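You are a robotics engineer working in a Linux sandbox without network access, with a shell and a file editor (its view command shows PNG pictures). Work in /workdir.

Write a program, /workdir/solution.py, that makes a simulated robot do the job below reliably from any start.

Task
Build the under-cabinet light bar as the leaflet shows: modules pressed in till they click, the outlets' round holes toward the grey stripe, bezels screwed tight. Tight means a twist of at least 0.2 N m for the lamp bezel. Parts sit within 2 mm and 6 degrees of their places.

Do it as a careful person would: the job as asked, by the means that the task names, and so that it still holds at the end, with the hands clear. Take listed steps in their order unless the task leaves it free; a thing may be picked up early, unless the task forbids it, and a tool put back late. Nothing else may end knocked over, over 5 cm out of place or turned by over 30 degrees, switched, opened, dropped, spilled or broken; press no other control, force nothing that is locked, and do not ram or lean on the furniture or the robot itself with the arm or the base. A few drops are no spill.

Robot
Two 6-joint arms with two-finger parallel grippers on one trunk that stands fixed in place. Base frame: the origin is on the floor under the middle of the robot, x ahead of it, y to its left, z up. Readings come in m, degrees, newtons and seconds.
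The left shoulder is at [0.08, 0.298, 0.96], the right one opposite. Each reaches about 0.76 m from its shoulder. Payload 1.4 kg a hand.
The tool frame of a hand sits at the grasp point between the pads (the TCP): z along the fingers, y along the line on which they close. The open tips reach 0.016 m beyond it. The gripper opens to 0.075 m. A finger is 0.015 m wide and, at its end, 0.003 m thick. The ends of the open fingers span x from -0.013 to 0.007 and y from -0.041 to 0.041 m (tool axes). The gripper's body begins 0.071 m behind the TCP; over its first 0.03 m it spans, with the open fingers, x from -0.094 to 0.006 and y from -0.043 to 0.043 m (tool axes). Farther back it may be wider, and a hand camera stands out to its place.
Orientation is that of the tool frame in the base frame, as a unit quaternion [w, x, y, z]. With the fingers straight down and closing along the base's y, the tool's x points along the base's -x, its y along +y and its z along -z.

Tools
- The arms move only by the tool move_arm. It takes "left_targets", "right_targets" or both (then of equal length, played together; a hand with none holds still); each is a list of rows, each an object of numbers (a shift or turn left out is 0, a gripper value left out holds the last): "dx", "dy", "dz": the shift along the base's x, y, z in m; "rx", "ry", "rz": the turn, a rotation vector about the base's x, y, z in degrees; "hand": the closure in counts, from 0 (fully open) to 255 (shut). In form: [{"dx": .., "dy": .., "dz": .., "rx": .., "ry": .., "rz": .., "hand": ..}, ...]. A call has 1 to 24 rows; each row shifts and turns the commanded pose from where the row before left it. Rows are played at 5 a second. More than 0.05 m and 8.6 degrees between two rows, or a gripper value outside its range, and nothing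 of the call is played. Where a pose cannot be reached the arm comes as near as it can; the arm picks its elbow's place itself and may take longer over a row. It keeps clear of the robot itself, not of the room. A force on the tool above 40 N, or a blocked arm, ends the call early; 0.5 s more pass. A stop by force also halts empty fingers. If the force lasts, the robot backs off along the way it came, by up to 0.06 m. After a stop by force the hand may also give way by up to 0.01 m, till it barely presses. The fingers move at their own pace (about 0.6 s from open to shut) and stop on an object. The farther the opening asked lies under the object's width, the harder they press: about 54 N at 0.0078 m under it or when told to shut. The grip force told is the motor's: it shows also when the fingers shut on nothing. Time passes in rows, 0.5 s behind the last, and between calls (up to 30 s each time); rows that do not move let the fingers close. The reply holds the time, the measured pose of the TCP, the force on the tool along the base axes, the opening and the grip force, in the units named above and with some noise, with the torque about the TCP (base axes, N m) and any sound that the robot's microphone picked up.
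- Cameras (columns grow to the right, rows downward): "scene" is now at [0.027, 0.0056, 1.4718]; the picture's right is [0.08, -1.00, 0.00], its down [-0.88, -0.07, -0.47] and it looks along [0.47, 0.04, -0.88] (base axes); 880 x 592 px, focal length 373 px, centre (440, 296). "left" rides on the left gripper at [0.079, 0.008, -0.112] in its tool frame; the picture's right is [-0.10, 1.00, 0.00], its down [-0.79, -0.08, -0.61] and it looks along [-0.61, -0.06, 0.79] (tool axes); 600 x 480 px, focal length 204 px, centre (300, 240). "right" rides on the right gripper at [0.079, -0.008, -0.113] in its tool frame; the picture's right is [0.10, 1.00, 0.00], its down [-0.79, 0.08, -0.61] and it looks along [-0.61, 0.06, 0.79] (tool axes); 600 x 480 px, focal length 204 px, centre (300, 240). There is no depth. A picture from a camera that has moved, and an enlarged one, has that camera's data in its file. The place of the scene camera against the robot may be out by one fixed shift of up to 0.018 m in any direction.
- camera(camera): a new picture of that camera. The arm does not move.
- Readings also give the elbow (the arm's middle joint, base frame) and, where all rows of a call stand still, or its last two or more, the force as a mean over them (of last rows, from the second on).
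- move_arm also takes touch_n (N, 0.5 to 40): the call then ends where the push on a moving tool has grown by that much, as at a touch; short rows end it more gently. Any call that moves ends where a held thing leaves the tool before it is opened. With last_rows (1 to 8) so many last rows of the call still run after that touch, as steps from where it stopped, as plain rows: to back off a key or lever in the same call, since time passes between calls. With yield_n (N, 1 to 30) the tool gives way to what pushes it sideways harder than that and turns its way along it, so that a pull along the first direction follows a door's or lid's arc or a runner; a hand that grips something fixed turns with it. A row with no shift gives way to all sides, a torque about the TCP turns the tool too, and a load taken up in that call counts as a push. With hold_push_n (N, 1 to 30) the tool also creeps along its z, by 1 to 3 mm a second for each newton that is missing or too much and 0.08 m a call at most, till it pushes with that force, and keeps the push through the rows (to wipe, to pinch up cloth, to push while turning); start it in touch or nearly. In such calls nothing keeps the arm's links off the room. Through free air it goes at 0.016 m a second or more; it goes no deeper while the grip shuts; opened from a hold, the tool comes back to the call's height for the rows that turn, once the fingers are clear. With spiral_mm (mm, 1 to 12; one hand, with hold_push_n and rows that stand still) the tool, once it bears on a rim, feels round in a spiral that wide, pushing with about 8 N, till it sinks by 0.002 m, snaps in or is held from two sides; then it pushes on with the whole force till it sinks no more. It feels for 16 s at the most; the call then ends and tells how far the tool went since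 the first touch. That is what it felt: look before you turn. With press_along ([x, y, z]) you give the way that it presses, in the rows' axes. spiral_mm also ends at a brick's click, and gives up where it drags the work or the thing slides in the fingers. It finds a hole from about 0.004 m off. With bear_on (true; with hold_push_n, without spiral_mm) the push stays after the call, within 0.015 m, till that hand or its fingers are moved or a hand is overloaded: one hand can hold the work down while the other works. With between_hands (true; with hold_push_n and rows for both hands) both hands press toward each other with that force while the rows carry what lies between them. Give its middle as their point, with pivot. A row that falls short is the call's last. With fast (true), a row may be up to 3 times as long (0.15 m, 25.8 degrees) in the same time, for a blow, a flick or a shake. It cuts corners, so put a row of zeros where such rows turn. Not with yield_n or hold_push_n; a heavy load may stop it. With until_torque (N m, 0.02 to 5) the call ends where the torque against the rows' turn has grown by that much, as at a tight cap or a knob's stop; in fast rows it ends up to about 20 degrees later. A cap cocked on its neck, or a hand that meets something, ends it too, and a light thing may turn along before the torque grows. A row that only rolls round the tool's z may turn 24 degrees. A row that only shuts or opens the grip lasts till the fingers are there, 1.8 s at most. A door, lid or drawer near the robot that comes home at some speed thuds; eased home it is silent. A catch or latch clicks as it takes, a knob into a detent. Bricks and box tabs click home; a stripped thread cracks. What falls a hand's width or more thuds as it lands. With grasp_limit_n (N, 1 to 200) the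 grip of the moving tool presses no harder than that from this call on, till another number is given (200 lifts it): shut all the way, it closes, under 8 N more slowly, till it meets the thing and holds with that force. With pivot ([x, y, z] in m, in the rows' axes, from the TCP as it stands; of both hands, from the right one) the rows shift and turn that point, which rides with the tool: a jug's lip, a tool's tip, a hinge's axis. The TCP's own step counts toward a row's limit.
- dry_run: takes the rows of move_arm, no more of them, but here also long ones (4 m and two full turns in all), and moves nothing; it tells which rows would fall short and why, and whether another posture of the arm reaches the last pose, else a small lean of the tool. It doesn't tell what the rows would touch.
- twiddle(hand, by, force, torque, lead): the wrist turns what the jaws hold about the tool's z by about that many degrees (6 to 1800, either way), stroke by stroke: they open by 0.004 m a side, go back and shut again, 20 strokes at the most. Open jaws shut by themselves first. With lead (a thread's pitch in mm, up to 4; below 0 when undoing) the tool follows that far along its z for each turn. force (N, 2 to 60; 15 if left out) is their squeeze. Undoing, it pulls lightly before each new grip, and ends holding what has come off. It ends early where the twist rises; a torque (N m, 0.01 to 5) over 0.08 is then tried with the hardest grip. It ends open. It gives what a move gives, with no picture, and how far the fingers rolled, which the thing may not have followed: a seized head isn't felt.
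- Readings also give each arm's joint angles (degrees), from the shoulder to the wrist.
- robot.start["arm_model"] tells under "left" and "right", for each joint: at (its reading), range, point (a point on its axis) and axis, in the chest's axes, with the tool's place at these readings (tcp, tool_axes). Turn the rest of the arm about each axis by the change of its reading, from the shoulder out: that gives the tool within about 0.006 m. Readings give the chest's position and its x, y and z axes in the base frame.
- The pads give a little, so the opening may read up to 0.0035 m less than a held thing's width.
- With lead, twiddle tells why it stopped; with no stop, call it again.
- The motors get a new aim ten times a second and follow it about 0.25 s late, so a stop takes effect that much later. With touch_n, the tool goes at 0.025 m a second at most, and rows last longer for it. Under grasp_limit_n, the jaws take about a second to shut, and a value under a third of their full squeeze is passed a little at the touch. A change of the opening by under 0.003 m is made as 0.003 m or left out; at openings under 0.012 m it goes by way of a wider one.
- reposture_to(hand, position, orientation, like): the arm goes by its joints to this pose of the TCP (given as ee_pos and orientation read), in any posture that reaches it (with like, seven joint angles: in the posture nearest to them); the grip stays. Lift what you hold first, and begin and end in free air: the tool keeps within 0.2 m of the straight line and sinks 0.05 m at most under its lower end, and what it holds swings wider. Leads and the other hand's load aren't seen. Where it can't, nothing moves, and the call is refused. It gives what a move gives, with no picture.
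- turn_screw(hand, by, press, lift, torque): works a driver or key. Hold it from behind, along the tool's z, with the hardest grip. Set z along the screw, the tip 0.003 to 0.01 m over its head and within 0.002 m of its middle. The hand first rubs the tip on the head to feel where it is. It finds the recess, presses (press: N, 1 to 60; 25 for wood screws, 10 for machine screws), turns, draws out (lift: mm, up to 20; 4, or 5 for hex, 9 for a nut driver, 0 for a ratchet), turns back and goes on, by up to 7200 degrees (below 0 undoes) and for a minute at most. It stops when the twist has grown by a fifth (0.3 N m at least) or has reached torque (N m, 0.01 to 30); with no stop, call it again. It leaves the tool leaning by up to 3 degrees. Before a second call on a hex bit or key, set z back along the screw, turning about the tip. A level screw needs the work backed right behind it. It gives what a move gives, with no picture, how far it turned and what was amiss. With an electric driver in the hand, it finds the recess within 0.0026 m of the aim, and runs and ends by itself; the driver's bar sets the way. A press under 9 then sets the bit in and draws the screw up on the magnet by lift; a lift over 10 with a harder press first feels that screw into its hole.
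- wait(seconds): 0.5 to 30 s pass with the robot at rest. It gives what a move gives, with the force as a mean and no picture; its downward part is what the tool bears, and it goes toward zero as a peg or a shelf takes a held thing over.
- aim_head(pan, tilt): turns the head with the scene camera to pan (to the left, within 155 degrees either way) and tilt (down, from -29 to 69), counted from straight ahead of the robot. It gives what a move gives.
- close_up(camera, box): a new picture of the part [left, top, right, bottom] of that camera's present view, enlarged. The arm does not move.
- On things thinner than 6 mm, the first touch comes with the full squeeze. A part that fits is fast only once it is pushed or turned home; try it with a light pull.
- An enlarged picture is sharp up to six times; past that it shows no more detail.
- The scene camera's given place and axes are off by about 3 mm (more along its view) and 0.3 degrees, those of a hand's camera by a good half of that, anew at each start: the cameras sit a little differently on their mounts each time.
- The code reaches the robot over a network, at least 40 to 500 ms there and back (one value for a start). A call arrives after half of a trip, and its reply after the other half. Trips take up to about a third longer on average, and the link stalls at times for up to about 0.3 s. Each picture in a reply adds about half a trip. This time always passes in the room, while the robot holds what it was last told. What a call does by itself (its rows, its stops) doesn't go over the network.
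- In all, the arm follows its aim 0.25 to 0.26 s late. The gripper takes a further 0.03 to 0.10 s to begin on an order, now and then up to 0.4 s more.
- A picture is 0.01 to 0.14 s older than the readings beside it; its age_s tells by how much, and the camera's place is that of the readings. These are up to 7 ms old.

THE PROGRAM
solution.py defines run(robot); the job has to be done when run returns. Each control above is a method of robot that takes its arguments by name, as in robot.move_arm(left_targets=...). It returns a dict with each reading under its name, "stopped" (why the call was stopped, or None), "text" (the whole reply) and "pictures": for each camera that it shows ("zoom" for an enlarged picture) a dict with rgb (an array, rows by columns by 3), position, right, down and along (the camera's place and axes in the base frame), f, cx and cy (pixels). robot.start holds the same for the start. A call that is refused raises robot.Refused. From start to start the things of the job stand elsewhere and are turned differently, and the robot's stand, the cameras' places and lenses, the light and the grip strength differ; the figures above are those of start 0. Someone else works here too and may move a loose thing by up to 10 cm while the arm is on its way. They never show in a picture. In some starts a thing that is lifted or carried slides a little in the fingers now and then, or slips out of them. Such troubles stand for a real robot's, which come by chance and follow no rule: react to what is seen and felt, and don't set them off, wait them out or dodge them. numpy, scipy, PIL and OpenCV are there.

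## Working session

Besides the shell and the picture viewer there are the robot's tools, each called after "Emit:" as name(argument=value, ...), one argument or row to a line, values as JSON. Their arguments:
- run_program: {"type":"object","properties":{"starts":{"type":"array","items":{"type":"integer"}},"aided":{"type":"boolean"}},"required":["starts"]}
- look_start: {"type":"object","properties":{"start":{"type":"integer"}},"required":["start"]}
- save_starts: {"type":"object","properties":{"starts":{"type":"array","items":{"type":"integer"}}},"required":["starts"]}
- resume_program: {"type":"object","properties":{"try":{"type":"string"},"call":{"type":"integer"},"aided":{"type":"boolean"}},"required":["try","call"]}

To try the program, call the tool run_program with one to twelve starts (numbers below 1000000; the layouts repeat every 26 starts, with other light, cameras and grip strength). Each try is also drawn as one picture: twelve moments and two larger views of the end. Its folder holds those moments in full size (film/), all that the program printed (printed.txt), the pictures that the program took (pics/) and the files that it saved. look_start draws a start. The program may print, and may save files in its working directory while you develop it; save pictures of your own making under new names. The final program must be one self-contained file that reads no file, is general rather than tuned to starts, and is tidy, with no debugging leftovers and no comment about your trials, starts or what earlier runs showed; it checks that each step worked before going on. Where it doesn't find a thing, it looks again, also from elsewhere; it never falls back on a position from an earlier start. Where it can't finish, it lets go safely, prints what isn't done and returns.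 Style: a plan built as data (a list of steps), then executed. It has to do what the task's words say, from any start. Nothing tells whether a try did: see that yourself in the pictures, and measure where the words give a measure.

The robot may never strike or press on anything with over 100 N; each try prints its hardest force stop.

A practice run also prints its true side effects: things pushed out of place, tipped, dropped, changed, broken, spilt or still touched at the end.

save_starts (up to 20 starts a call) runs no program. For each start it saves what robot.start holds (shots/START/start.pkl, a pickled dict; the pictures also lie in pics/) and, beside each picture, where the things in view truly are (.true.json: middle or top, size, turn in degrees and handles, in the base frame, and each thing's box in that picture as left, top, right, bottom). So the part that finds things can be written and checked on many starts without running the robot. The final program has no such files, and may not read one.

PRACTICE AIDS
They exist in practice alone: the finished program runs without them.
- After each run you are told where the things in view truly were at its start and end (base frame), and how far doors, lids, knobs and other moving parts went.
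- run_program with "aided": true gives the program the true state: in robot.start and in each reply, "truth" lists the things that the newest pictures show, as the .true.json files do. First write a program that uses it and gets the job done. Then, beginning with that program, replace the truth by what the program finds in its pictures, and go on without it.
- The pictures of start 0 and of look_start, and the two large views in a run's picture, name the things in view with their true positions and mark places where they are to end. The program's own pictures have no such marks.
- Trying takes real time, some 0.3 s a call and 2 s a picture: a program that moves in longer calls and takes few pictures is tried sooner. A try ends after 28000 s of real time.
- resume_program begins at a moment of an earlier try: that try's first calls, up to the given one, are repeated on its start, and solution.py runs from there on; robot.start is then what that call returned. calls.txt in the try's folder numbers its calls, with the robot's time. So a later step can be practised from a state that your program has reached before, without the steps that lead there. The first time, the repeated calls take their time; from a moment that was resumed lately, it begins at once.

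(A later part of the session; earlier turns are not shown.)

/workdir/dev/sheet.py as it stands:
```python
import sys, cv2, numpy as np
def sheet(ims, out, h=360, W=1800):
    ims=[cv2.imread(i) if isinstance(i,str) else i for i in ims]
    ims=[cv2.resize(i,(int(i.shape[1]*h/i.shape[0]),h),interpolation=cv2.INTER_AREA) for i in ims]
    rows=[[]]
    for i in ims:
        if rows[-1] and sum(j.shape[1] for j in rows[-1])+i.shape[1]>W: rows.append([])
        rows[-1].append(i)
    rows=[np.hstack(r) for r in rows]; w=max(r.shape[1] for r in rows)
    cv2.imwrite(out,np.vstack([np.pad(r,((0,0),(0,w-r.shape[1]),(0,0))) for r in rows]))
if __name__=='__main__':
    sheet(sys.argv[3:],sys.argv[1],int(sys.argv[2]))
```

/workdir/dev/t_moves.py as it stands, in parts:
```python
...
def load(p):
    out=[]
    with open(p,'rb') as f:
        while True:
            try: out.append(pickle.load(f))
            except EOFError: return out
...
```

Emit:
run_program(
  starts=[69,40,54,112],
)

```text
start 69: the program ran to its end; ended at 2254 s after 1348 calls; force stops 0; side effects: none; picture: runs/052_start69/film.png
truly, at the start (base frame, m): reflector middle [0.511, 0.245, 0.746], turned 70.0 degrees; frosted lens middle [0.458, -0.074, 0.746], turned -169.0 degrees; reflector middle [0.432, 0.012, 0.746], turned -31.0 degrees; frosted lens middle [0.327, -0.065, 0.746], turned 26.0 degrees; reflector middle [0.677, -0.026, 0.746], turned 10.0 degrees; frosted lens middle [0.423, -0.163, 0.746], turned 2.0 degrees; end cover middle [0.395, -0.359, 0.755], turned -60.0 degrees; end cover middle [0.487, 0.054, 0.755], turned -3.0 degrees; lamp module middle [0.768, 0.246, 0.75], turned 127.0 degrees; lamp bezel middle [0.712, 0.137, 0.759], turned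 -83.0 degrees; lamp module middle [0.344, 0.117, 0.75], turned 137.0 degrees; lamp bezel middle [0.712, 0.053, 0.759], turned -78.0 degrees; lamp module middle [0.432, 0.165, 0.75], turned 91.0 degrees; lamp bezel middle [0.773, -0.334, 0.759], turned -4.0 degrees; outlet module middle [0.692, -0.263, 0.756], turned 175.0 degrees; outlet module middle [0.582, -0.35, 0.756], turned 152.0 degrees
truly, at the end (base frame, m): frosted lens middle [0.575, -0.028, 0.802], turned -170.0 degrees; frosted lens middle [0.576, 0.143, 0.802], turned 54.0 degrees; reflector middle [0.575, -0.028, 0.794], turned 37.0 degrees; frosted lens middle [0.574, -0.201, 0.802], turned -29.0 degrees; end cover middle [0.577, 0.195, 0.758], turned 90.0 degrees; end cover middle [0.573, -0.252, 0.758], turned -90.0 degrees; lamp bezel middle [0.574, -0.029, 0.793], turned -104.0 degrees; lamp module middle [0.574, -0.029, 0.783], turned 107.0 degrees; lamp bezel middle [0.576, 0.143, 0.793], turned -83.0 degrees; lamp bezel middle [0.573, -0.201, 0.793], turned 12.0 degrees; outlet module middle [0.575, 0.033, 0.768], turned -91.0 degrees; outlet module middle [0.575, 0.081, 0.768], turned -91.0 degrees; charger module middle [0.574, -0.091, 0.768], turned 90.0 degrees; switch module middle [0.573, -0.139, 0.768], turned -90.0 degrees; blue border tile middle [0.487, 0.523, 0.745], turned 2.0 degrees; yellow border tile middle [0.487, 0.467, 0.745], turned -1.0 degrees
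left end cover: done
right end cover: done
first outlet: done
second outlet: done
USB module: done
switch: done
left lamp: done
middle lamp: done
right lamp: done
left reflector: done
middle reflector: done
right reflector: done
left lens: done
middle lens: done
right lens: done
left bezel: done
middle bezel: done
right bezel: done
The light bar is built.

start 40: the program ran to its end; ended at 1764 s after 1157 calls; force stops 0; side effects: none; picture: runs/052_start40/film.png
truly, at the start (base frame, m): reflector middle [0.446, -0.065, 0.746], turned 114.0 degrees; frosted lens middle [0.439, -0.206, 0.746], turned -10.0 degrees; reflector middle [0.356, -0.185, 0.746], turned 137.0 degrees; frosted lens middle [0.499, -0.422, 0.746], turned 99.0 degrees; reflector middle [0.429, -0.324, 0.746], turned 91.0 degrees; frosted lens middle [0.424, -0.413, 0.746], turned -145.0 degrees; end cover middle [0.269, -0.241, 0.755], turned 149.0 degrees; end cover middle [0.487, 0.235, 0.755], turned -80.0 degrees; lamp module middle [0.414, 0.127, 0.75], turned 133.0 degrees; lamp bezel middle [0.639, 0.143, 0.759], turned 122.0 degrees; lamp module middle [0.368, -0.095, 0.75], turned 45.0 degrees; lamp bezel middle [0.649, 0.017, 0.759], turned -30.0 degrees; lamp module middle [0.275, -0.011, 0.75], turned 9.0 degrees; lamp bezel middle [0.61, -0.366, 0.759], turned 54.0 degrees; outlet module middle [0.641, -0.228, 0.756], turned -111.0 degrees; outlet module middle [0.632, -0.154, 0.756], turned 130.0 degrees
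truly, at the end (base frame, m): frosted lens middle [0.529, 0.091, 0.802], turned 3.0 degrees; frosted lens middle [0.522, -0.253, 0.802], turned 134.0 degrees; reflector middle [0.521, -0.253, 0.795], turned 99.0 degrees; frosted lens middle [0.526, -0.081, 0.802], turned -97.0 degrees; end cover middle [0.521, -0.304, 0.758], turned -91.0 degrees; end cover middle [0.529, 0.143, 0.758], turned 89.0 degrees; lamp bezel middle [0.528, 0.091, 0.793], turned 122.0 degrees; lamp bezel middle [0.521, -0.253, 0.793], turned -56.0 degrees; lamp bezel middle [0.525, -0.081, 0.793], turned 95.0 degrees; outlet module middle [0.527, 0.029, 0.768], turned -90.0 degrees; outlet module middle [0.526, -0.019, 0.768], turned -91.0 degrees; charger module middle [0.524, -0.143, 0.768], turned 89.0 degrees; switch module middle [0.523, -0.191, 0.768], turned 89.0 degrees; blue border tile middle [0.437, 0.473, 0.745], turned 2.0 degrees; yellow border tile middle [0.437, 0.417, 0.745], turned -1.0 degrees; blue border tile middle [0.437, 0.361, 0.745], turned -2.0 degrees
left end cover: done
right end cover: done
first outlet: done
second outlet: done
USB module: done
switch: done
left lamp: done
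middle lamp: done
right lamp: done
left reflector: done
middle reflector: done
right reflector: done
left lens: done
middle lens: done
right lens: done
left bezel: done
middle bezel: done
right bezel: the left hand doesn't come to rest where it should
right bezel: done
The light bar is built.

start 54: the program ran to its end; ended at 861 s after 606 calls; force stops 0; side effects: none; picture: runs/052_start54/film.png
truly, at the start (base frame, m): reflector middle [0.409, 0.112, 0.746], turned 146.0 degrees; frosted lens middle [0.334, 0.12, 0.746], turned 175.0 degrees; reflector middle [0.348, 0.378, 0.746], turned -12.0 degrees; frosted lens middle [0.689, -0.333, 0.746], turned -129.0 degrees; reflector middle [0.635, -0.1, 0.746], turned -156.0 degrees; frosted lens middle [0.526, -0.29, 0.746], turned 104.0 degrees; end cover middle [0.352, -0.299, 0.755], turned 178.0 degrees; end cover middle [0.609, 0.316, 0.755], turned -180.0 degrees; lamp module middle [0.296, 0.295, 0.75], turned -118.0 degrees; lamp bezel middle [0.64, 0.16, 0.759], turned 173.0 degrees; lamp module middle [0.439, 0.259, 0.75], turned -12.0 degrees; lamp bezel middle [0.302, 0.031, 0.759], turned 91.0 degrees; lamp module middle [0.479, 0.332, 0.75], turned 25.0 degrees; lamp bezel middle [0.629, 0.017, 0.759], turned -9.0 degrees; outlet module middle [0.411, -0.03, 0.756], turned -103.0 degrees; outlet module middle [0.635, -0.192, 0.756], turned 151.0 degrees
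truly, at the end (base frame, m): reflector middle [0.392, 0.114, 0.746], turned 154.0 degrees; frosted lens middle [0.334, 0.12, 0.746], turned 175.0 degrees; reflector middle [0.348, 0.378, 0.746], turned -12.0 degrees; frosted lens middle [0.689, -0.333, 0.746], turned -129.0 degrees; reflector middle [0.635, -0.1, 0.746], turned -156.0 degrees; frosted lens middle [0.526, -0.29, 0.746], turned 104.0 degrees; end cover middle [0.46, -0.166, 0.758], turned -90.0 degrees; end cover middle [0.463, 0.281, 0.758], turned 90.0 degrees; lamp module middle [0.296, 0.295, 0.75], turned -118.0 degrees; lamp bezel middle [0.64, 0.16, 0.759], turned 173.0 degrees; lamp module middle [0.316, -0.153, 0.75], turned -66.0 degrees; lamp bezel middle [0.302, 0.031, 0.759], turned 91.0 degrees; lamp module middle [0.461, 0.23, 0.783], turned 16.0 degrees; lamp bezel middle [0.358, -0.06, 0.759], turned -28.0 degrees; outlet module middle [0.462, 0.168, 0.767], turned -90.0 degrees; outlet module middle [0.461, 0.12, 0.767], turned -90.0 degrees
left end cover: done
right end cover: the cover isn't where it was
right end cover: done
first outlet: done
second outlet: done
USB module: done
switch: done
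left lamp: done
middle lamp: the housing isn't where it was
middle lamp: the left arm didn't get where it was sent
middle lamp: the bezel is out of reach
middle lamp: the bezel is out of reach
middle lamp: the bezel is out of reach
middle lamp: the bezel is out of reach
middle lamp: the bezel is out of reach
middle lamp: the bezel is out of reach
middle lamp: the bezel is out of reach
middle lamp: the bezel is out of reach
middle lamp: the bezel is out of reach
middle lamp: the bezel is out of reach
middle lamp: the bezel is out of reach
middle lamp: the bezel is out of reach
Not done: middle lamp, right lamp, left reflector, middle reflector, right reflector, left lens, middle lens, right lens, left bezel, middle bezel, right bezel.

start 112: the program ran to its end; ended at 2060 s after 1193 calls; force stops 0; side effects: none; picture: runs/052_start112/film.png
truly, at the start (base frame, m): reflector middle [0.668, 0.25, 0.746], turned -131.0 degrees; frosted lens middle [0.642, -0.305, 0.746], turned -177.0 degrees; reflector middle [0.374, 0.147, 0.746], turned 82.0 degrees; frosted lens middle [0.395, -0.029, 0.746], turned -177.0 degrees; reflector middle [0.437, 0.223, 0.746], turned 96.0 degrees; frosted lens middle [0.453, -0.214, 0.746], turned -43.0 degrees; end cover middle [0.686, -0.187, 0.755], turned -167.0 degrees; end cover middle [0.486, 0.315, 0.755], turned 42.0 degrees; lamp module middle [0.371, 0.076, 0.75], turned 92.0 degrees; lamp bezel middle [0.611, 0.329, 0.759], turned 11.0 degrees; lamp module middle [0.312, 0.25, 0.75], turned 32.0 degrees; lamp bezel middle [0.687, -0.052, 0.759], turned 136.0 degrees; lamp module middle [0.467, 0.055, 0.75], turned 76.0 degrees; lamp bezel middle [0.77, 0.321, 0.759], turned -50.0 degrees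; outlet module middle [0.304, -0.051, 0.756], turned 117.0 degrees; outlet module middle [0.418, -0.108, 0.756], turned -115.0 degrees
truly, at the end (base frame, m): frosted lens middle [0.576, -0.15, 0.802], turned -157.0 degrees; frosted lens middle [0.574, 0.193, 0.802], turned -137.0 degrees; frosted lens middle [0.575, 0.021, 0.802], turned -22.0 degrees; end cover middle [0.576, -0.202, 0.758], turned -90.0 degrees; end cover middle [0.574, 0.245, 0.758], turned 90.0 degrees; lamp bezel middle [0.574, 0.194, 0.793], turned -2.0 degrees; lamp bezel middle [0.574, 0.022, 0.793], turned -171.0 degrees; lamp bezel middle [0.575, -0.15, 0.793], turned -127.0 degrees; outlet module middle [0.574, 0.084, 0.768], turned -90.0 degrees; outlet module middle [0.574, 0.132, 0.768], turned -90.0 degrees; charger module middle [0.575, -0.04, 0.768], turned -89.0 degrees; switch module middle [0.575, -0.088, 0.768], turned -88.0 degrees; yellow border tile middle [0.487, 0.517, 0.745], turned -1.0 degrees; blue border tile middle [0.487, 0.573, 0.745], turned 2.0 degrees; blue border tile middle [0.487, 0.461, 0.745], turned -2.0 degrees; yellow border tile middle [0.488, 0.405, 0.745], turned 0.0 degrees
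left end cover: done
right end cover: done
first outlet: done
second outlet: done
USB module: done
switch: done
left lamp: done
middle lamp: done
right lamp: done
left reflector: done
middle reflector: done
right reflector: done
left lens: done
middle lens: done
right lens: done
left bezel: done
middle bezel: done
right bezel: the left arm was stopped: stopped in row 5 (left hand): the held thing left the tool; the commanded pose is now the measured one
right bezel: done
The light bar is built.
```

```bash
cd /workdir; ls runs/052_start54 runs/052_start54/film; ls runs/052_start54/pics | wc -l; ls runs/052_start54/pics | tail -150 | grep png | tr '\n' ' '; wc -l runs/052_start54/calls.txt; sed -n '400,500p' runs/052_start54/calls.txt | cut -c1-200
```

```text
runs/052_start54:
calls.txt
film
film.png
pics
printed.txt
solution.py

runs/052_start54/film:
00_0s.png
01_47s.png
02_86s.png
03_142s.png
04_206s.png
05_330s.png
06_458s.png
07_661s.png
08_730s.png
09_778s.png
10_813s.png
11_861s.png
462
566_zoom.png 567_zoom.png 568_zoom.png 569_zoom.png 570_zoom.png 573_scene.png 574_zoom.png 575_zoom.png 576_zoom.png 577_zoom.png 578_zoom.png 579_zoom.png 582_scene.png 583_zoom.png 584_zoom.png 585_zoom.png 586_zoom.png 587_zoom.png 588_zoom.png 590_scene.png 591_zoom.png 592_zoom.png 593_zoom.png 594_zoom.png 595_zoom.png 596_zoom.png 598_scene.png 599_zoom.png 600_zoom.png 601_zoom.png 602_zoom.png 603_zoom.png 604_zoom.png 606_scene.png 607_zoom.png 608_zoom.png 609_zoom.png 610_zoom.png 611_zoom.png 612_zoom.png 614_scene.png 615_zoom.png 616_zoom.png 617_zoom.png 618_zoom.png 619_zoom.png 620_zoom.png 622_scene.png 623_zoom.png 624_zoom.png 625_zoom.png 626_zoom.png 627_zoom.png 628_zoom.png 630_scene.png 631_zoom.png 632_zoom.png 633_zoom.png 634_zoom.png 635_zoom.png 636_zoom.png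 638_scene.png 639_zoom.png 640_zoom.png 641_zoom.png 642_zoom.png 643_zoom.png 644_zoom.png 646_scene.png 647_zoom.png 648_zoom.png 649_zoom.png 650_zoom.png 651_zoom.png 652_zoom.png 606 runs/052_start54/calls.txt
400 576.8 s close_up
401 578.8 s move_arm
402 580.6 s move_arm
403 582.8 s move_arm
404 585.0 s move_arm
405 586.1 s move_arm
406 587.1 s move_arm
407 588.1 s move_arm
408 589.9 s move_arm
409 590.0 s camera
410 590.1 s close_up
411 591.4 s move_arm
412 592.6 s move_arm
413 594.4 s move_arm
414 596.4 s move_arm
415 596.5 s camera
416 596.6 s close_up
417 598.6 s move_arm
418 600.6 s move_arm
419 600.7 s close_up
420 602.5 s move_arm
421 604.1 s move_arm
422 604.2 s close_up
423 606.2 s move_arm
424 609.6 s move_arm
425 611.2 s move_arm
426 611.2 s camera
427 611.4 s close_up
428 613.4 s move_arm
429 615.0 s move_arm
430 616.4 s move_arm
431 617.4 s move_arm
432 618.4 s move_arm
433 619.4 s move_arm
434 620.4 s move_arm
435 621.4 s move_arm
436 622.8 s move_arm
437 624.0 s move_arm
438 625.0 s move_arm
439 625.0 s camera
440 625.1 s close_up
441 627.9 s move_arm
442 629.9 s move_arm
443 630.0 s camera
444 630.1 s close_up
445 632.1 s move_arm
446 632.9 s move_arm
447 634.3 s move_arm
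448 635.3 s move_arm
449 636.3 s move_arm
450 637.3 s move_arm
451 638.3 s move_arm
452 639.3 s move_arm
453 640.6 s move_arm
454 641.8 s move_arm
455 643.0 s move_arm
456 644.0 s move_arm
457 644.1 s camera
458 644.2 s close_up
459 646.9 s move_arm
460 648.9 s move_arm
461 649.0 s camera
462 649.1 s close_up
463 652.2 s move_arm
464 653.6 s move_arm
465 655.0 s move_arm
466 656.0 s move_arm
467 657.0 s move_arm
468 658.0 s move_arm
469 659.0 s move_arm
470 660.0 s move_arm
471 661.4 s move_arm
472 662.5 s move_arm
473 663.5 s move_arm
474 663.6 s camera
475 663.7 s close_up
476 666.5 s move_arm
477 668.5 s move_arm
478 668.6 s camera
479 668.8 s close_up
480 673.1 s move_arm
481 675.0 s move_arm
482 676.4 s move_arm
483 677.4 s move_arm
484 678.4 s move_arm
485 679.4 s move_arm
486 680.4 s move_arm
487 681.6 s move_arm
488 683.0 s move_arm
489 684.1 s move_arm
490 685.1 s move_arm
491 685.2 s camera
492 685.4 s close_up
493 690.5 s wait
494 692.3 s move_arm
495 693.9 s wait
496 697.8 s move_arm
497 699.8 s move_arm
498 699.8 s close_up
499 701.6 s move_arm
500 703.1 s move_arm
```

View /workdir/runs/052_start54/film.png

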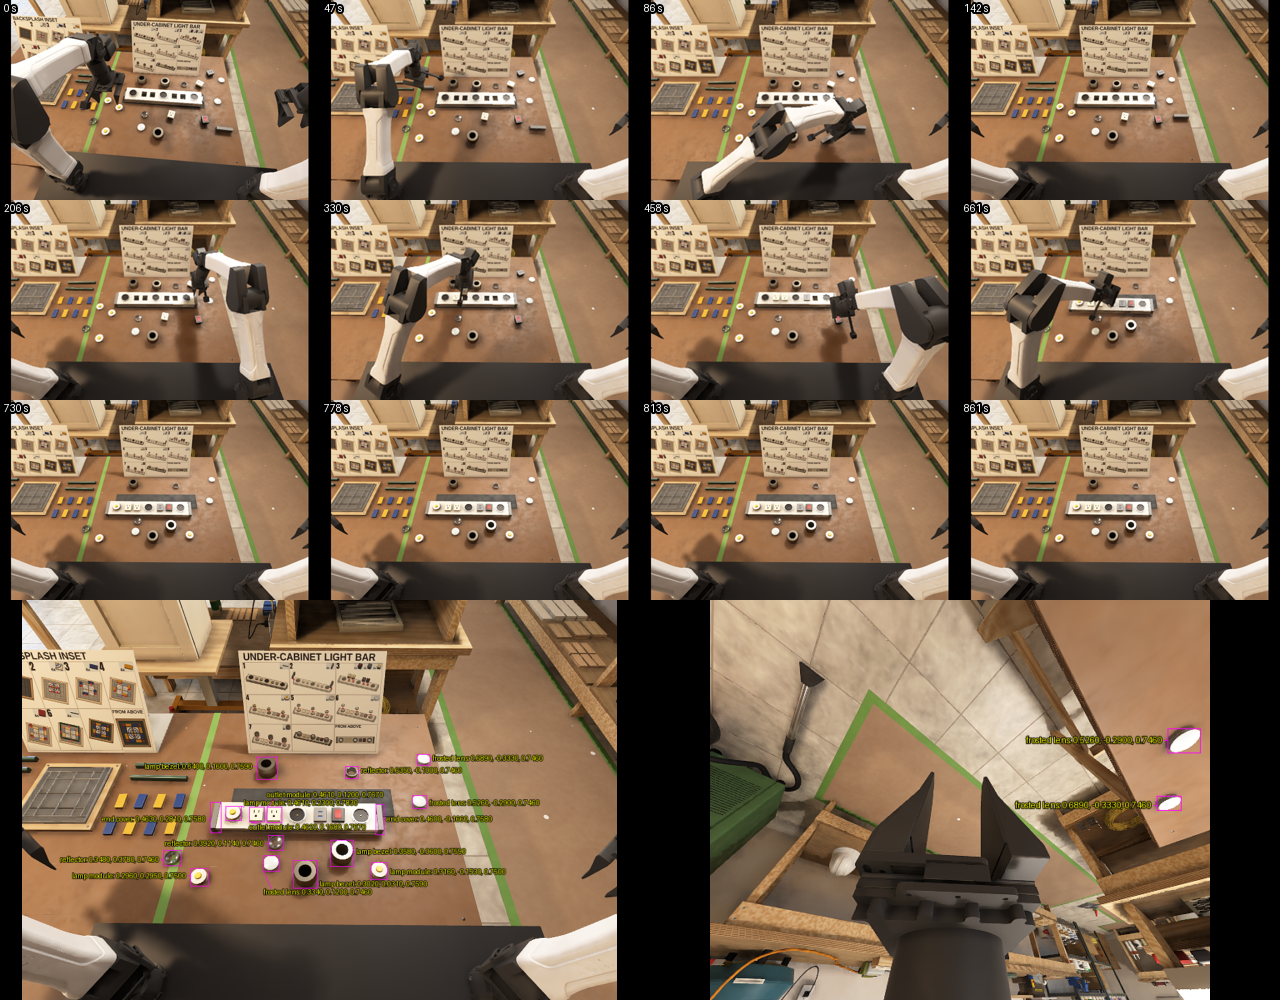

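```bash
cd /workdir; ls runs/052_start54/pics | grep png | awk -F_ '$1>=425 && $1<=560' | tr '\n' ' '; echo; sed -n '500,560p' runs/052_start54/calls.txt | tr '\n' ';'; cat src/j_fitter.py
```

```text
427_zoom.png 432_left.png 433_zoom.png 442_left.png 443_zoom.png 452_left.png 453_zoom.png 459_left.png 460_zoom.png 463_zoom.png 466_zoom.png 470_left.png 471_zoom.png 483_left.png 484_zoom.png 488_left.png 489_zoom.png 502_left.png 503_zoom.png 506_left.png 507_zoom.png 520_left.png 521_zoom.png 524_left.png 525_zoom.png 537_left.png 538_zoom.png 545_zoom.png 555_scene.png 556_zoom.png 557_zoom.png 558_zoom.png 559_zoom.png 560_zoom.png 
500 703.1 s move_arm;501 704.1 s move_arm;502 705.1 s move_arm;503 706.7 s move_arm;504 708.5 s move_arm;505 714.1 s move_arm;506 716.1 s move_arm;507 717.5 s move_arm;508 717.6 s camera;509 717.7 s close_up;510 717.9 s close_up;511 718.0 s close_up;512 718.1 s close_up;513 718.3 s close_up;514 718.4 s close_up;515 729.1 s wait;516 730.1 s move_arm;517 730.1 s camera;518 730.3 s close_up;519 730.4 s close_up;520 730.6 s close_up;521 730.7 s close_up;522 730.8 s close_up;523 731.0 s close_up;524 741.5 s wait;525 742.5 s move_arm;526 742.5 s camera;527 742.7 s close_up;528 742.8 s close_up;529 743.0 s close_up;530 743.1 s close_up;531 743.2 s close_up;532 743.4 s close_up;533 754.8 s wait;534 755.8 s move_arm;535 755.9 s camera;536 756.0 s close_up;537 756.1 s close_up;538 756.3 s close_up;539 756.4 s close_up;540 756.5 s close_up;541 756.7 s close_up;542 766.2 s wait;543 766.3 s camera;544 766.4 s close_up;545 766.6 s close_up;546 766.7 s close_up;547 766.8 s close_up;548 767.0 s close_up;549 767.1 s close_up;550 778.1 s wait;551 778.2 s camera;552 778.4 s close_up;553 778.5 s close_up;554 778.6 s close_up;555 778.8 s close_up;556 778.9 s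 close_up;557 779.0 s close_up;558 789.4 s wait;559 789.5 s camera;560 789.7 s close_up;# ---------------------------------------------------------------- fitting

SIDE_PUSHES = (1.6, 2.3, 3.0, 3.7, 4.4)
NUDGES = [(0, 0), (0, 0), (-1.5, 1.5), (-1.5, -1.5), (1.5, 0), (-2.5, 0)]
PRESSES = (8, 12, 16, 19, 22, 25, 28, 31, 34)
FEEL = 3.0
TIGHT = 0.3


class Astray(Trouble):
    """A part that was let go isn't in its seat."""


class Fitter(Handler):
    """Fits parts to the housing."""

    @property
    def clicks(self):
        return sum(arm.clicks for arm in self.arms.values())

    def offset(self, arm, seat):
        """The followed part's pose in its seat's axes."""
        tracker = self.tracker
        if tracker.holder == "bar":
            return inverse(seat) @ tracker.part()
        return inverse(tracker.bar() @ seat) @ arm.pose() @ tracker.part()

    def depth(self, arm, seat):
        """How many mm the part still has to sink."""
        return self.offset(arm, seat)[2, 3] / MM

    def within(self, arm, seat, depth, aside=2.5, lean=5):
        """Whether the part is over its seat and no more than so many mm short of it."""
        offset = self.offset(arm, seat)
        near = -3 * MM < offset[2, 3] < depth * MM and norm(offset[:2, 3]) < aside * MM and lean_of(offset) < lean
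        return near and self.tracker.shape is not None

    def entered(self, arm, kind, seat, slack=0.0):
        """Whether the held part is well in its seat."""
        entry = ENTRIES[kind]
        return self.clicks > 0 or self.within(arm, seat, entry.inside, entry.aside + slack, 2 * entry.aside)

    def look_at_work(self, arm, span=4):
        """Finds the housing and the followed part in one look."""
        tracker = self.tracker
        tracker.loosen(BAR_STATE, NUDGED)
        tracker.loosen(PART_STATE, np.ones(6) * bool(self.held))
        picture, part, housing = self.look(arm, span, wide=True)
        if housing < HOUSING_FOUND:
            raise Trouble("the housing isn't where it was")
        if self.held and part < 0.55:
            self.check_hold(arm)
        elif self.held and self.held.kind == "outlet":
            if facing("outlet", picture, tracker.seen(picture, "part")) < -0.4:
                raise Trouble("the outlet faces the wrong way")
        return part

    def approach(self, arm, pose):
        if norm((arm.pose() - pose)[:2, 3]) > 15 * MM or apart(arm.pose(), pose)[1] > 12:
            self.travel(arm, pose)
        else:
            arm.go(pose, 6 * MM)

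    def still_lies(self, arm, seat, base, others):
        """Tells, with the next part in hand, whether the loose part that it is to cover is in its seat."""
        tracker = self.tracker
        self.travel(arm, self.tool_for(raised(tracker.bar() @ seat, (ENTRIES[self.held.kind].height + 42) * MM)))
        self.look_at_work(arm)
        probe = self.probe(arm, assembled(others))
        probe.follow(SHAPES[base.kind], base.seat, (1, 1, 0.7, 1.5, 1.5, 0), "bar")
        picture = arm.picture(apply(probe.seen(arm.view(), "part"), (0, 0, 0)), 0.04)
        share = probe.fit([picture], "part", 2, least=FOUND)
        offset = inverse(base.seat) @ probe.part()
        socket = probe.seen(picture, "bar") @ upright(*base.seat[:2, 3], 0)
        led = colours(picture, socket, patch((-4, 4), (-4, 4), 20.6))
        yellow = np.median(tint(led, np.zeros(3))[2])
        shown(probe, [picture], share, 0, False)  #D
        log("  beneath", base.kind, "%.2f yellow %.2f" % (share, yellow), rel(offset))  #D
        covered = base.kind == "reflector" or yellow < 0.22
        return covered and share >= FOUND and norm(offset[:3, 3]) < 2.5 * MM and lean_of(offset) < 5

    def lean_in(self, arm, kind, seat, nudge):
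        """Dips one edge of the part into its seat, slides it till it meets the wall, and rights it."""
        tracker, entry = self.tracker, ENTRIES[kind]
        axes = tracker.bar()[:3, :3]
        leads, costs = ways_in(self.room(), arm.side, kind, tracker.bar() @ seat, inverse(tracker.part())[None])
        lead, inboard = leads[costs.argmin()], np.zeros(3)
        log("  lead", lead, costs.ravel())  #D
        if kind == "cover":
            lead, inboard = axes[:, 0] * np.sign(axes[0, 0]), -np.sign(seat[1, 3]) * axes[:, 1]
        aside = (nudge[0] * lead + nudge[1] * np.cross((0, 0, 1), lead) * (kind != "cover")) * MM

        def tool(lean, back, up, out=0.0):
            pose = raised(tracker.bar() @ seat, entry.height * MM)
            pose = tipped(pose[:3, 3] + lead * entry.reach * MM, lead, lean * LEAN * np.sign(entry.reach)) @ pose
            return self.tool_for(shifted(pose, aside - (back * lead + up * DOWN + out * inboard) * MM))

        def bear(*keys):
            arm.bear(keys, tracker.part()[:3, 3])
            log("  bear", rel(inverse(frame(rotation=seat[:3, :3].T)) @ self.offset(arm, seat) @ frame(rotation=seat[:3, :3].T)), np.round(keys[-1][1], 1))  #D
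            return (tool(1, -1, -2) - arm.pose())[:3, 3] * (1, 1, 0) / MM, self.depth(arm, seat)

        self.approach(arm, tool(1, entry.back, 14, 4))
        self.look_at_work(arm)
        arm.go(tool(1, entry.back, 4, 4), 3 * MM)
        hug = 1.8 * inboard
        if kind == "cover":
            self.settle(arm, tool(1, entry.back, -1, 3), (2.5, 2.5, 2))
            arm.play(arm.rows(arm.line(tool(1, entry.back, -1)), tracker.part()[:3, 3], hug) + [{}] * 2)
        else:
            arm.go(tool(1, entry.back, -2), 2 * MM, rest=0)
        left, dipped = bear(*[(tool(1, entry.back, -2), hug + share * FEEL * DOWN) for share in (0.3, 0.6, 1)])
        push = 0 * lead
        for strength in SIDE_PUSHES:
            before = left @ lead
            push = lead if kind == "cover" else unit(left + lead * max(1, 4 - before))
            left, depth = bear((tool(1, 0, -2), hug + strength * push + FEEL * DOWN))
            if depth < dipped - 2.5 or left @ lead < -1.2:
                push = 0 * lead
                break
            if depth < dipped - 0.6 and before - 0.5 < left @ lead < 1.5:
                break
        bear(*[(tool(lean, 0, -2), hug + 1.2 * push + FEEL * DOWN) for lean in (0.67, 0.33, 0)])

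    def sink(self, arm, kind, seat, rock=0.0):
        """Lets the part down as far as it goes easily, rocking it by so many degrees."""
        floor, before = ENTRIES[kind].floor, np.inf
        while floor + 1 < self.depth(arm, seat) < before - 0.7:
            before = self.depth(arm, seat)
            pose = raised(self.tracker.bar() @ seat, max(floor, before - 4) * MM)
            ways = [tipped(pose[:3, 3], turn(2, 90 * k)[0], rock) for k in range(4 if rock else 1)] + [np.eye(4)]
            push = (FEEL + 1 + rock) * DOWN
            arm.bear([(self.tool_for(way @ pose), push) for way in ways], self.tracker.part()[:3, 3])
            log("  sunk", rel(self.offset(arm, seat)), rock)  #D
        arm.relax()
        self.look_at_work(arm)
        log("  in?", rel(self.offset(arm, seat)))  #D

    def insert(self, arm, kind, seat):
        """Brings the held part well into its seat."""
        entry = ENTRIES[kind]
        for nudge in NUDGES:
            self.lean_in(arm, kind, seat, nudge)
            self.sink(arm, kind, seat)
            if not self.entered(arm, kind, seat) and self.within(arm, seat, entry.height + 2):
                self.sink(arm, kind, seat, rock=2.5)
            if self.entered(arm, kind, seat):
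                return
            arm.rise((entry.height + 8 - self.depth(arm, seat)) * MM, 4 * MM)
        raise Trouble(f"the {kind} doesn't go into its seat")

    def press(self, arm, pose, point, most=PRESSES[-1]):
        """Pushes harder and harder till there is a click; briefly, since a lasting push counts as a blocked arm."""
        clicks = self.clicks
        for force in PRESSES:
            if self.clicks > clicks or force > most:
                break
            arm.lag[:] = 0
            push = arm.firm_push(pose, point, force, 0.45 if self.held else 0.1)
            ran = arm.bear([(pose, push)] * 3 + [(pose, 5 * DOWN)], point, 2, may_stop=True)
            log("  press", force, push, arm.reply[arm.side + "_ft_force"], (arm.pose() - pose)[:3, 3] * 1000, self.clicks)  #D
            if not ran and "blocked" not in arm.reply["stopped"]:
                raise Trouble(f"pressing was cut short: {arm.reply['stopped']}")
        arm.bear([(pose, 0 * DOWN)], point, 2)

    def push_home(self, kind, seat, up, most):
        """Presses a part that stands in its seat, so many mm short of home, with the better hand's fingertips."""
        tracker, gap = self.tracker, {"cover": 0, "lamp": 24 * MM}.get(kind, 27 * MM)
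        top = {"cover": 30, "lamp": 15.6}.get(kind, 32) * MM
        tip, room = np.array([5, 0, 15.5]) * MM, self.room()
        headings = np.arange(0, 360, 10 if kind in ROUND else 90 if kind in MODULES else 180)
        angles = np.array(list(itertools.product(headings, np.arange(3, 46, 3))))
        poses = np.array([frame((0, 0, top) - attitude(*pair) @ tip, attitude(*pair)) for pair in angles])
        options = [(room.cost(side, raised(tracker.bar() @ seat, 4 * MM) @ poses, gap) + (angles[:, 1] / 20) ** 2
                    + 0.5 * (side != self.arm.side), side) for side in SIDES]
        costs, side = min(options, key=lambda option: option[0].min())
        if costs.min() >= NOWHERE:
            raise Trouble(f"the {kind} can't be pressed")
        arm = self.call_up(side)

        def tool(height):
            return raised(tracker.bar() @ seat, height * MM) @ poses[costs.argmin()]

        arm.spread(gap)
        self.approach(arm, tool(up + 16))
        self.look_at_work(arm)
        self.settle(arm, tool(up + 5), (3, 1.5, 3))
        arm.go(tool(up), 3 * MM, rest=0)
        for height in np.arange(up, -2, -2):
            arm.bear([(tool(max(0, height)), 4 * DOWN)], tip)
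        log("  tips on", angles[costs.argmin()], (arm.pose() - tool(0))[:3, 3] * 1000)  #D
        self.press(arm, tool(0), tip, most)
        arm.rise(30 * MM)

    def inspect_seat(self, arm, kind, seat, play, good, up=0.0, strict=False):
        """Tells whether a part that was let go is no more than so many mm (good) short of its seat.

        Play is how far it can lie off (mm, degrees). In doubt it is looked at from other sides too;
        if it isn't found at all, the tracker stops following it.
        """
        tracker, seen, play = self.tracker, False, np.array(play, float)
        others = (pose for side, pose in self.viewpoints(tracker.bar() @ seat) if side == arm.side)
        for pose in itertools.chain([None], itertools.islice(others, 2)):
            if pose is not None:
                arm.spread(OPEN)
                self.travel(arm, pose)
            if seen:
                tracker.loosen(PART_STATE, play / 2)
            else:
                play *= 1 if pose is None else 1.8
                tracker.follow(SHAPES[kind], raised(seat, up * MM), play, "bar")
            share = self.look_at_work(arm, 2 * max(play[:3]))
            log("  sits", rel(self.offset(arm, seat)))  #D
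            if share >= (CLEAR if strict else FOUND) and self.within(arm, seat, good, 1.8, 3 if strict else 5):
                return True
            seen |= share >= FOUND and self.depth(arm, seat) > -3
        if not seen:
            tracker.forget()
        return False

    def slide_on(self, arm, kind, seat):
        self.insert(arm, kind, seat)
        self.release(arm)
        arm.rise(30 * MM)
        arm.spread(50 * MM)

    def push_flush(self, arm, kind, seat):
        for most in (12, 22, 0):
            if self.inspect_seat(arm, kind, seat, (0.4, 0.6, 6, 1, 1, 0.5), 1.2 if most == 12 else 1.9, 2):
                return
            if not self.within(arm, seat, 20, 3):
                raise Astray("the cover isn't on its rail")
            if most:
                self.push_home(kind, seat, max(0, self.depth(arm, seat)), most)
                arm = self.arm
                arm.spread(50 * MM)
        raise Trouble("the cover doesn't sit flush")

    def press_in(self, arm, kind, seat):
        self.insert(arm, kind, seat)
        if not self.clicks:
            self.press(arm, self.tool_for(self.tracker.bar() @ seat), self.tracker.part()[:3, 3])
        self.release(arm, 8 * MM)
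        arm.rise(30 * MM)

    def click_home(self, arm, kind, seat):
        sits = self.inspect_seat(arm, kind, seat, (0.5, 0.5, 3, 1, 1, 0.5), 5)
        if not sits and not self.clicks:
            raise Astray(f"the {kind} isn't down in its seat")
        if sits and (not self.clicks or self.depth(arm, seat) > 2.5):
            self.push_home(kind, seat, max(1, self.depth(arm, seat)), 22 if self.clicks else PRESSES[-1])
        if not self.clicks:
            raise Trouble(f"the {kind} hasn't clicked")

    def lay_in(self, arm, kind, seat):
        self.insert(arm, kind, seat)
        arm.bear([(self.tool_for(self.tracker.bar() @ seat), FEEL * DOWN)], self.tracker.part()[:3, 3], 2)
        self.release(arm)
        arm.rise(25 * MM)

    def put_over(self, arm, kind, seat):
        """Lowers the held part straight till it rests, and lets go."""
        tracker, entry = self.tracker, ENTRIES[kind]

        def above(height):
            return self.tool_for(raised(tracker.bar() @ seat, height * MM))

        for _ in range(4):
            self.approach(arm, above(entry.height + 16))
            self.look_at_work(arm)
            self.settle(arm, above(entry.height + 2), (2, 2, 3))
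            arm.go(above(entry.floor + 2), 3 * MM, rest=0)
            arm.bear([(above(entry.floor), force * DOWN) for force in (1, 2, 3)], tracker.part()[:3, 3], 2)
            arm.relax()
            self.look_at_work(arm)
            log("  on?", rel(self.offset(arm, seat)))  #D
            if self.entered(arm, kind, seat):
                return self.release(arm, 15 * MM)
            arm.go(above(entry.height + 6), 4 * MM)
        raise Trouble(f"the {kind} doesn't go onto its seat")

    def lay_on(self, arm, kind, seat):
        self.put_over(arm, kind, seat)
        arm.rise(12 * MM)
        self.line_up(arm, seat)

    def swing(self, arm, place, hold):
        """Turns the open fingers round a place on the housing, till they have this pose in its axes."""
        place = self.tracker.bar() @ place
        back = yaw_of(arm.pose() @ inverse(place @ hold))
        angles = np.linspace(back, 0, 2 + int(abs(back) / 7))
        arm.follow([arm.wanted(place @ upright(0, 0, 0, angle) @ hold) for angle in angles])

    def line_up(self, arm, seat):
        """Shuts the fingers lightly round a lamp and what lies on it, from two sides, to set them in line."""
        tracker, place, opening = self.tracker, upright(*seat[:2, 3], 3 * MM), 58 * MM

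        def tool(hold, up=0):
            return raised(tracker.bar() @ place, up * MM) @ hold

        headings, tilt = choose_stroke(self.room(), arm.side, "lamp", tracker.bar() @ place, opening)
        first, second = sorted((grasp_pose("lamp", heading, tilt) for heading in headings[:16][[0, -1]]),
                               key=lambda hold: apart(arm.pose(), tool(hold))[1])
        log("  line up", headings[0], headings[-1], tilt)  #D
        tracker.follow(tracker.shape, seat, (2, 2, 2, 4, 4, 0), "bar")
        arm.spread(opening)
        self.approach(arm, tool(first, 36))
        self.look_at_work(arm)
        self.settle(arm, tool(first, 27), (3, 2.5, 4))
        arm.go(tool(first), 5 * MM)
        for hold in (first, second):
            if hold is second:
                self.swing(arm, place, hold)
            self.settle(arm, tool(hold), (3, 2.5, 2.5))
            arm.shut(6)
            log("  pinched %.1f" % (arm.gap * 1000))  #D
            arm.spread(opening)
        arm.rise(45 * MM)

    def check_lying(self, arm, kind, seat):
        for strict in (True, True, False):
            if self.inspect_seat(arm, kind, seat, (2, 2, 2, 4, 4, 0), 1.8, strict=strict):
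                return
            if not strict or not self.within(arm, seat, 8, 6, 15):
                raise Astray(f"the {kind} lies askew")
            self.line_up(arm, seat)

    def screw_tight(self, arm, kind, seat):
        tracker, place, opening = self.tracker, upright(*seat[:2, 3], 3 * MM), 70 * MM
        tracker.follow(SHAPES[kind], place, np.zeros(6), "bar")
        headings, tilt = choose_stroke(self.room(), arm.side, kind, tracker.bar() @ place, opening)
        log("  stroke", headings[0], headings[-1], tilt)  #D

        def tool(heading):
            return tracker.bar() @ place @ grasp_pose(kind, heading, tilt)

        arm.spread(opening)
        if norm(arm.pose()[:3, 3] - tool(0)[:3, 3]) > 25 * MM:
            self.travel(arm, tool(headings[0]))
        turned, stops = 0.0, 0
        while stops < 2:
            self.swing(arm, place, grasp_pose(kind, headings[0], tilt))
            tracker.loosen(BAR_STATE, (1, 1, 0.3))
            share = tracker.fit([arm.picture()], "bar", 6, least=0.6)
            arm.shut(22)
            if turned > 1700 or abs(arm.gap - width_of(kind, 0)) > 3 * MM:
                raise Astray("the bezel doesn't come tight")
            start, point = arm.pose(), inverse(grasp_pose(kind, 0, tilt))[:3, 3]
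            rows = arm.rows([arm.wanted(tool(heading)) for heading in headings[1:]], point, FEEL * DOWN)
            ran = arm.play(rows + [{}], may_stop=True, until_torque=TIGHT)
            angle = -yaw_of(arm.pose() @ inverse(start))
            turned, stops = turned + angle, 0 if ran else stops + 1 if angle < 20 else 1
            log("  turned %.0f" % turned, "%.2f" % share, tracker.state[BAR_STATE], "gap %.1f" % (arm.gap * 1000), arm.reply[arm.side + "_ft_torque"], (arm.pose() - tool(headings[-1]))[:3, 3] * 1000)  #D
            arm.relax()
            arm.spread(opening)
        arm.rise(35 * MM)
        if not self.inspect_seat(arm, kind, seat, (0.5, 0.5, 3, 2, 2, 0), 1.9):
            raise Trouble("the bezel is stiff before it is down")
```

```bash
cd /workdir; P=runs/052_start54/pics; python dev/sheet.py /tmp/s.png 400 $P/470_left.png $P/471_zoom.png $P/483_left.png $P/484_zoom.png $P/488_left.png $P/489_zoom.png $P/502_left.png $P/503_zoom.png $P/506_left.png $P/507_zoom.png $P/520_left.png $P/521_zoom.png $P/524_left.png $P/525_zoom.png $P/537_left.png $P/538_zoom.png; python - <<'EOF'
import json
for n in (470,483,488,502,506,520,524,537):
    d=json.load(open('/workdir/runs/052_start54/pics/%d_left.json'%n)); print(n, {k:d[k] for k in d if k in('position','along','time_s','age_s')})
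EOF
```

```text
470 {'position': [0.4246, 0.0906, 0.8867], 'along': [0.7332, -0.4875, -0.474], 'age_s': 0.04}
483 {'position': [0.4194, 0.0936, 0.8534], 'along': [0.7801, -0.5136, -0.3572], 'age_s': 0.051}
488 {'position': [0.4155, 0.0969, 0.8591], 'along': [0.7691, -0.5122, -0.3823], 'age_s': 0.05}
502 {'position': [0.4059, 0.1021, 0.8402], 'along': [0.8072, -0.5272, -0.2653], 'age_s': 0.037}
506 {'position': [0.3911, 0.1137, 0.8533], 'along': [0.7809, -0.5228, -0.3417], 'age_s': 0.05}
520 {'position': [0.3752, 0.1215, 0.8397], 'along': [0.8045, -0.5342, -0.2595], 'age_s': 0.03}
524 {'position': [0.3605, 0.1303, 0.8543], 'along': [0.7784, -0.533, -0.3317], 'age_s': 0.035}
537 {'position': [0.3587, 0.1314, 0.8421], 'along': [0.8083, -0.5535, -0.2004], 'age_s': 0.054}
```

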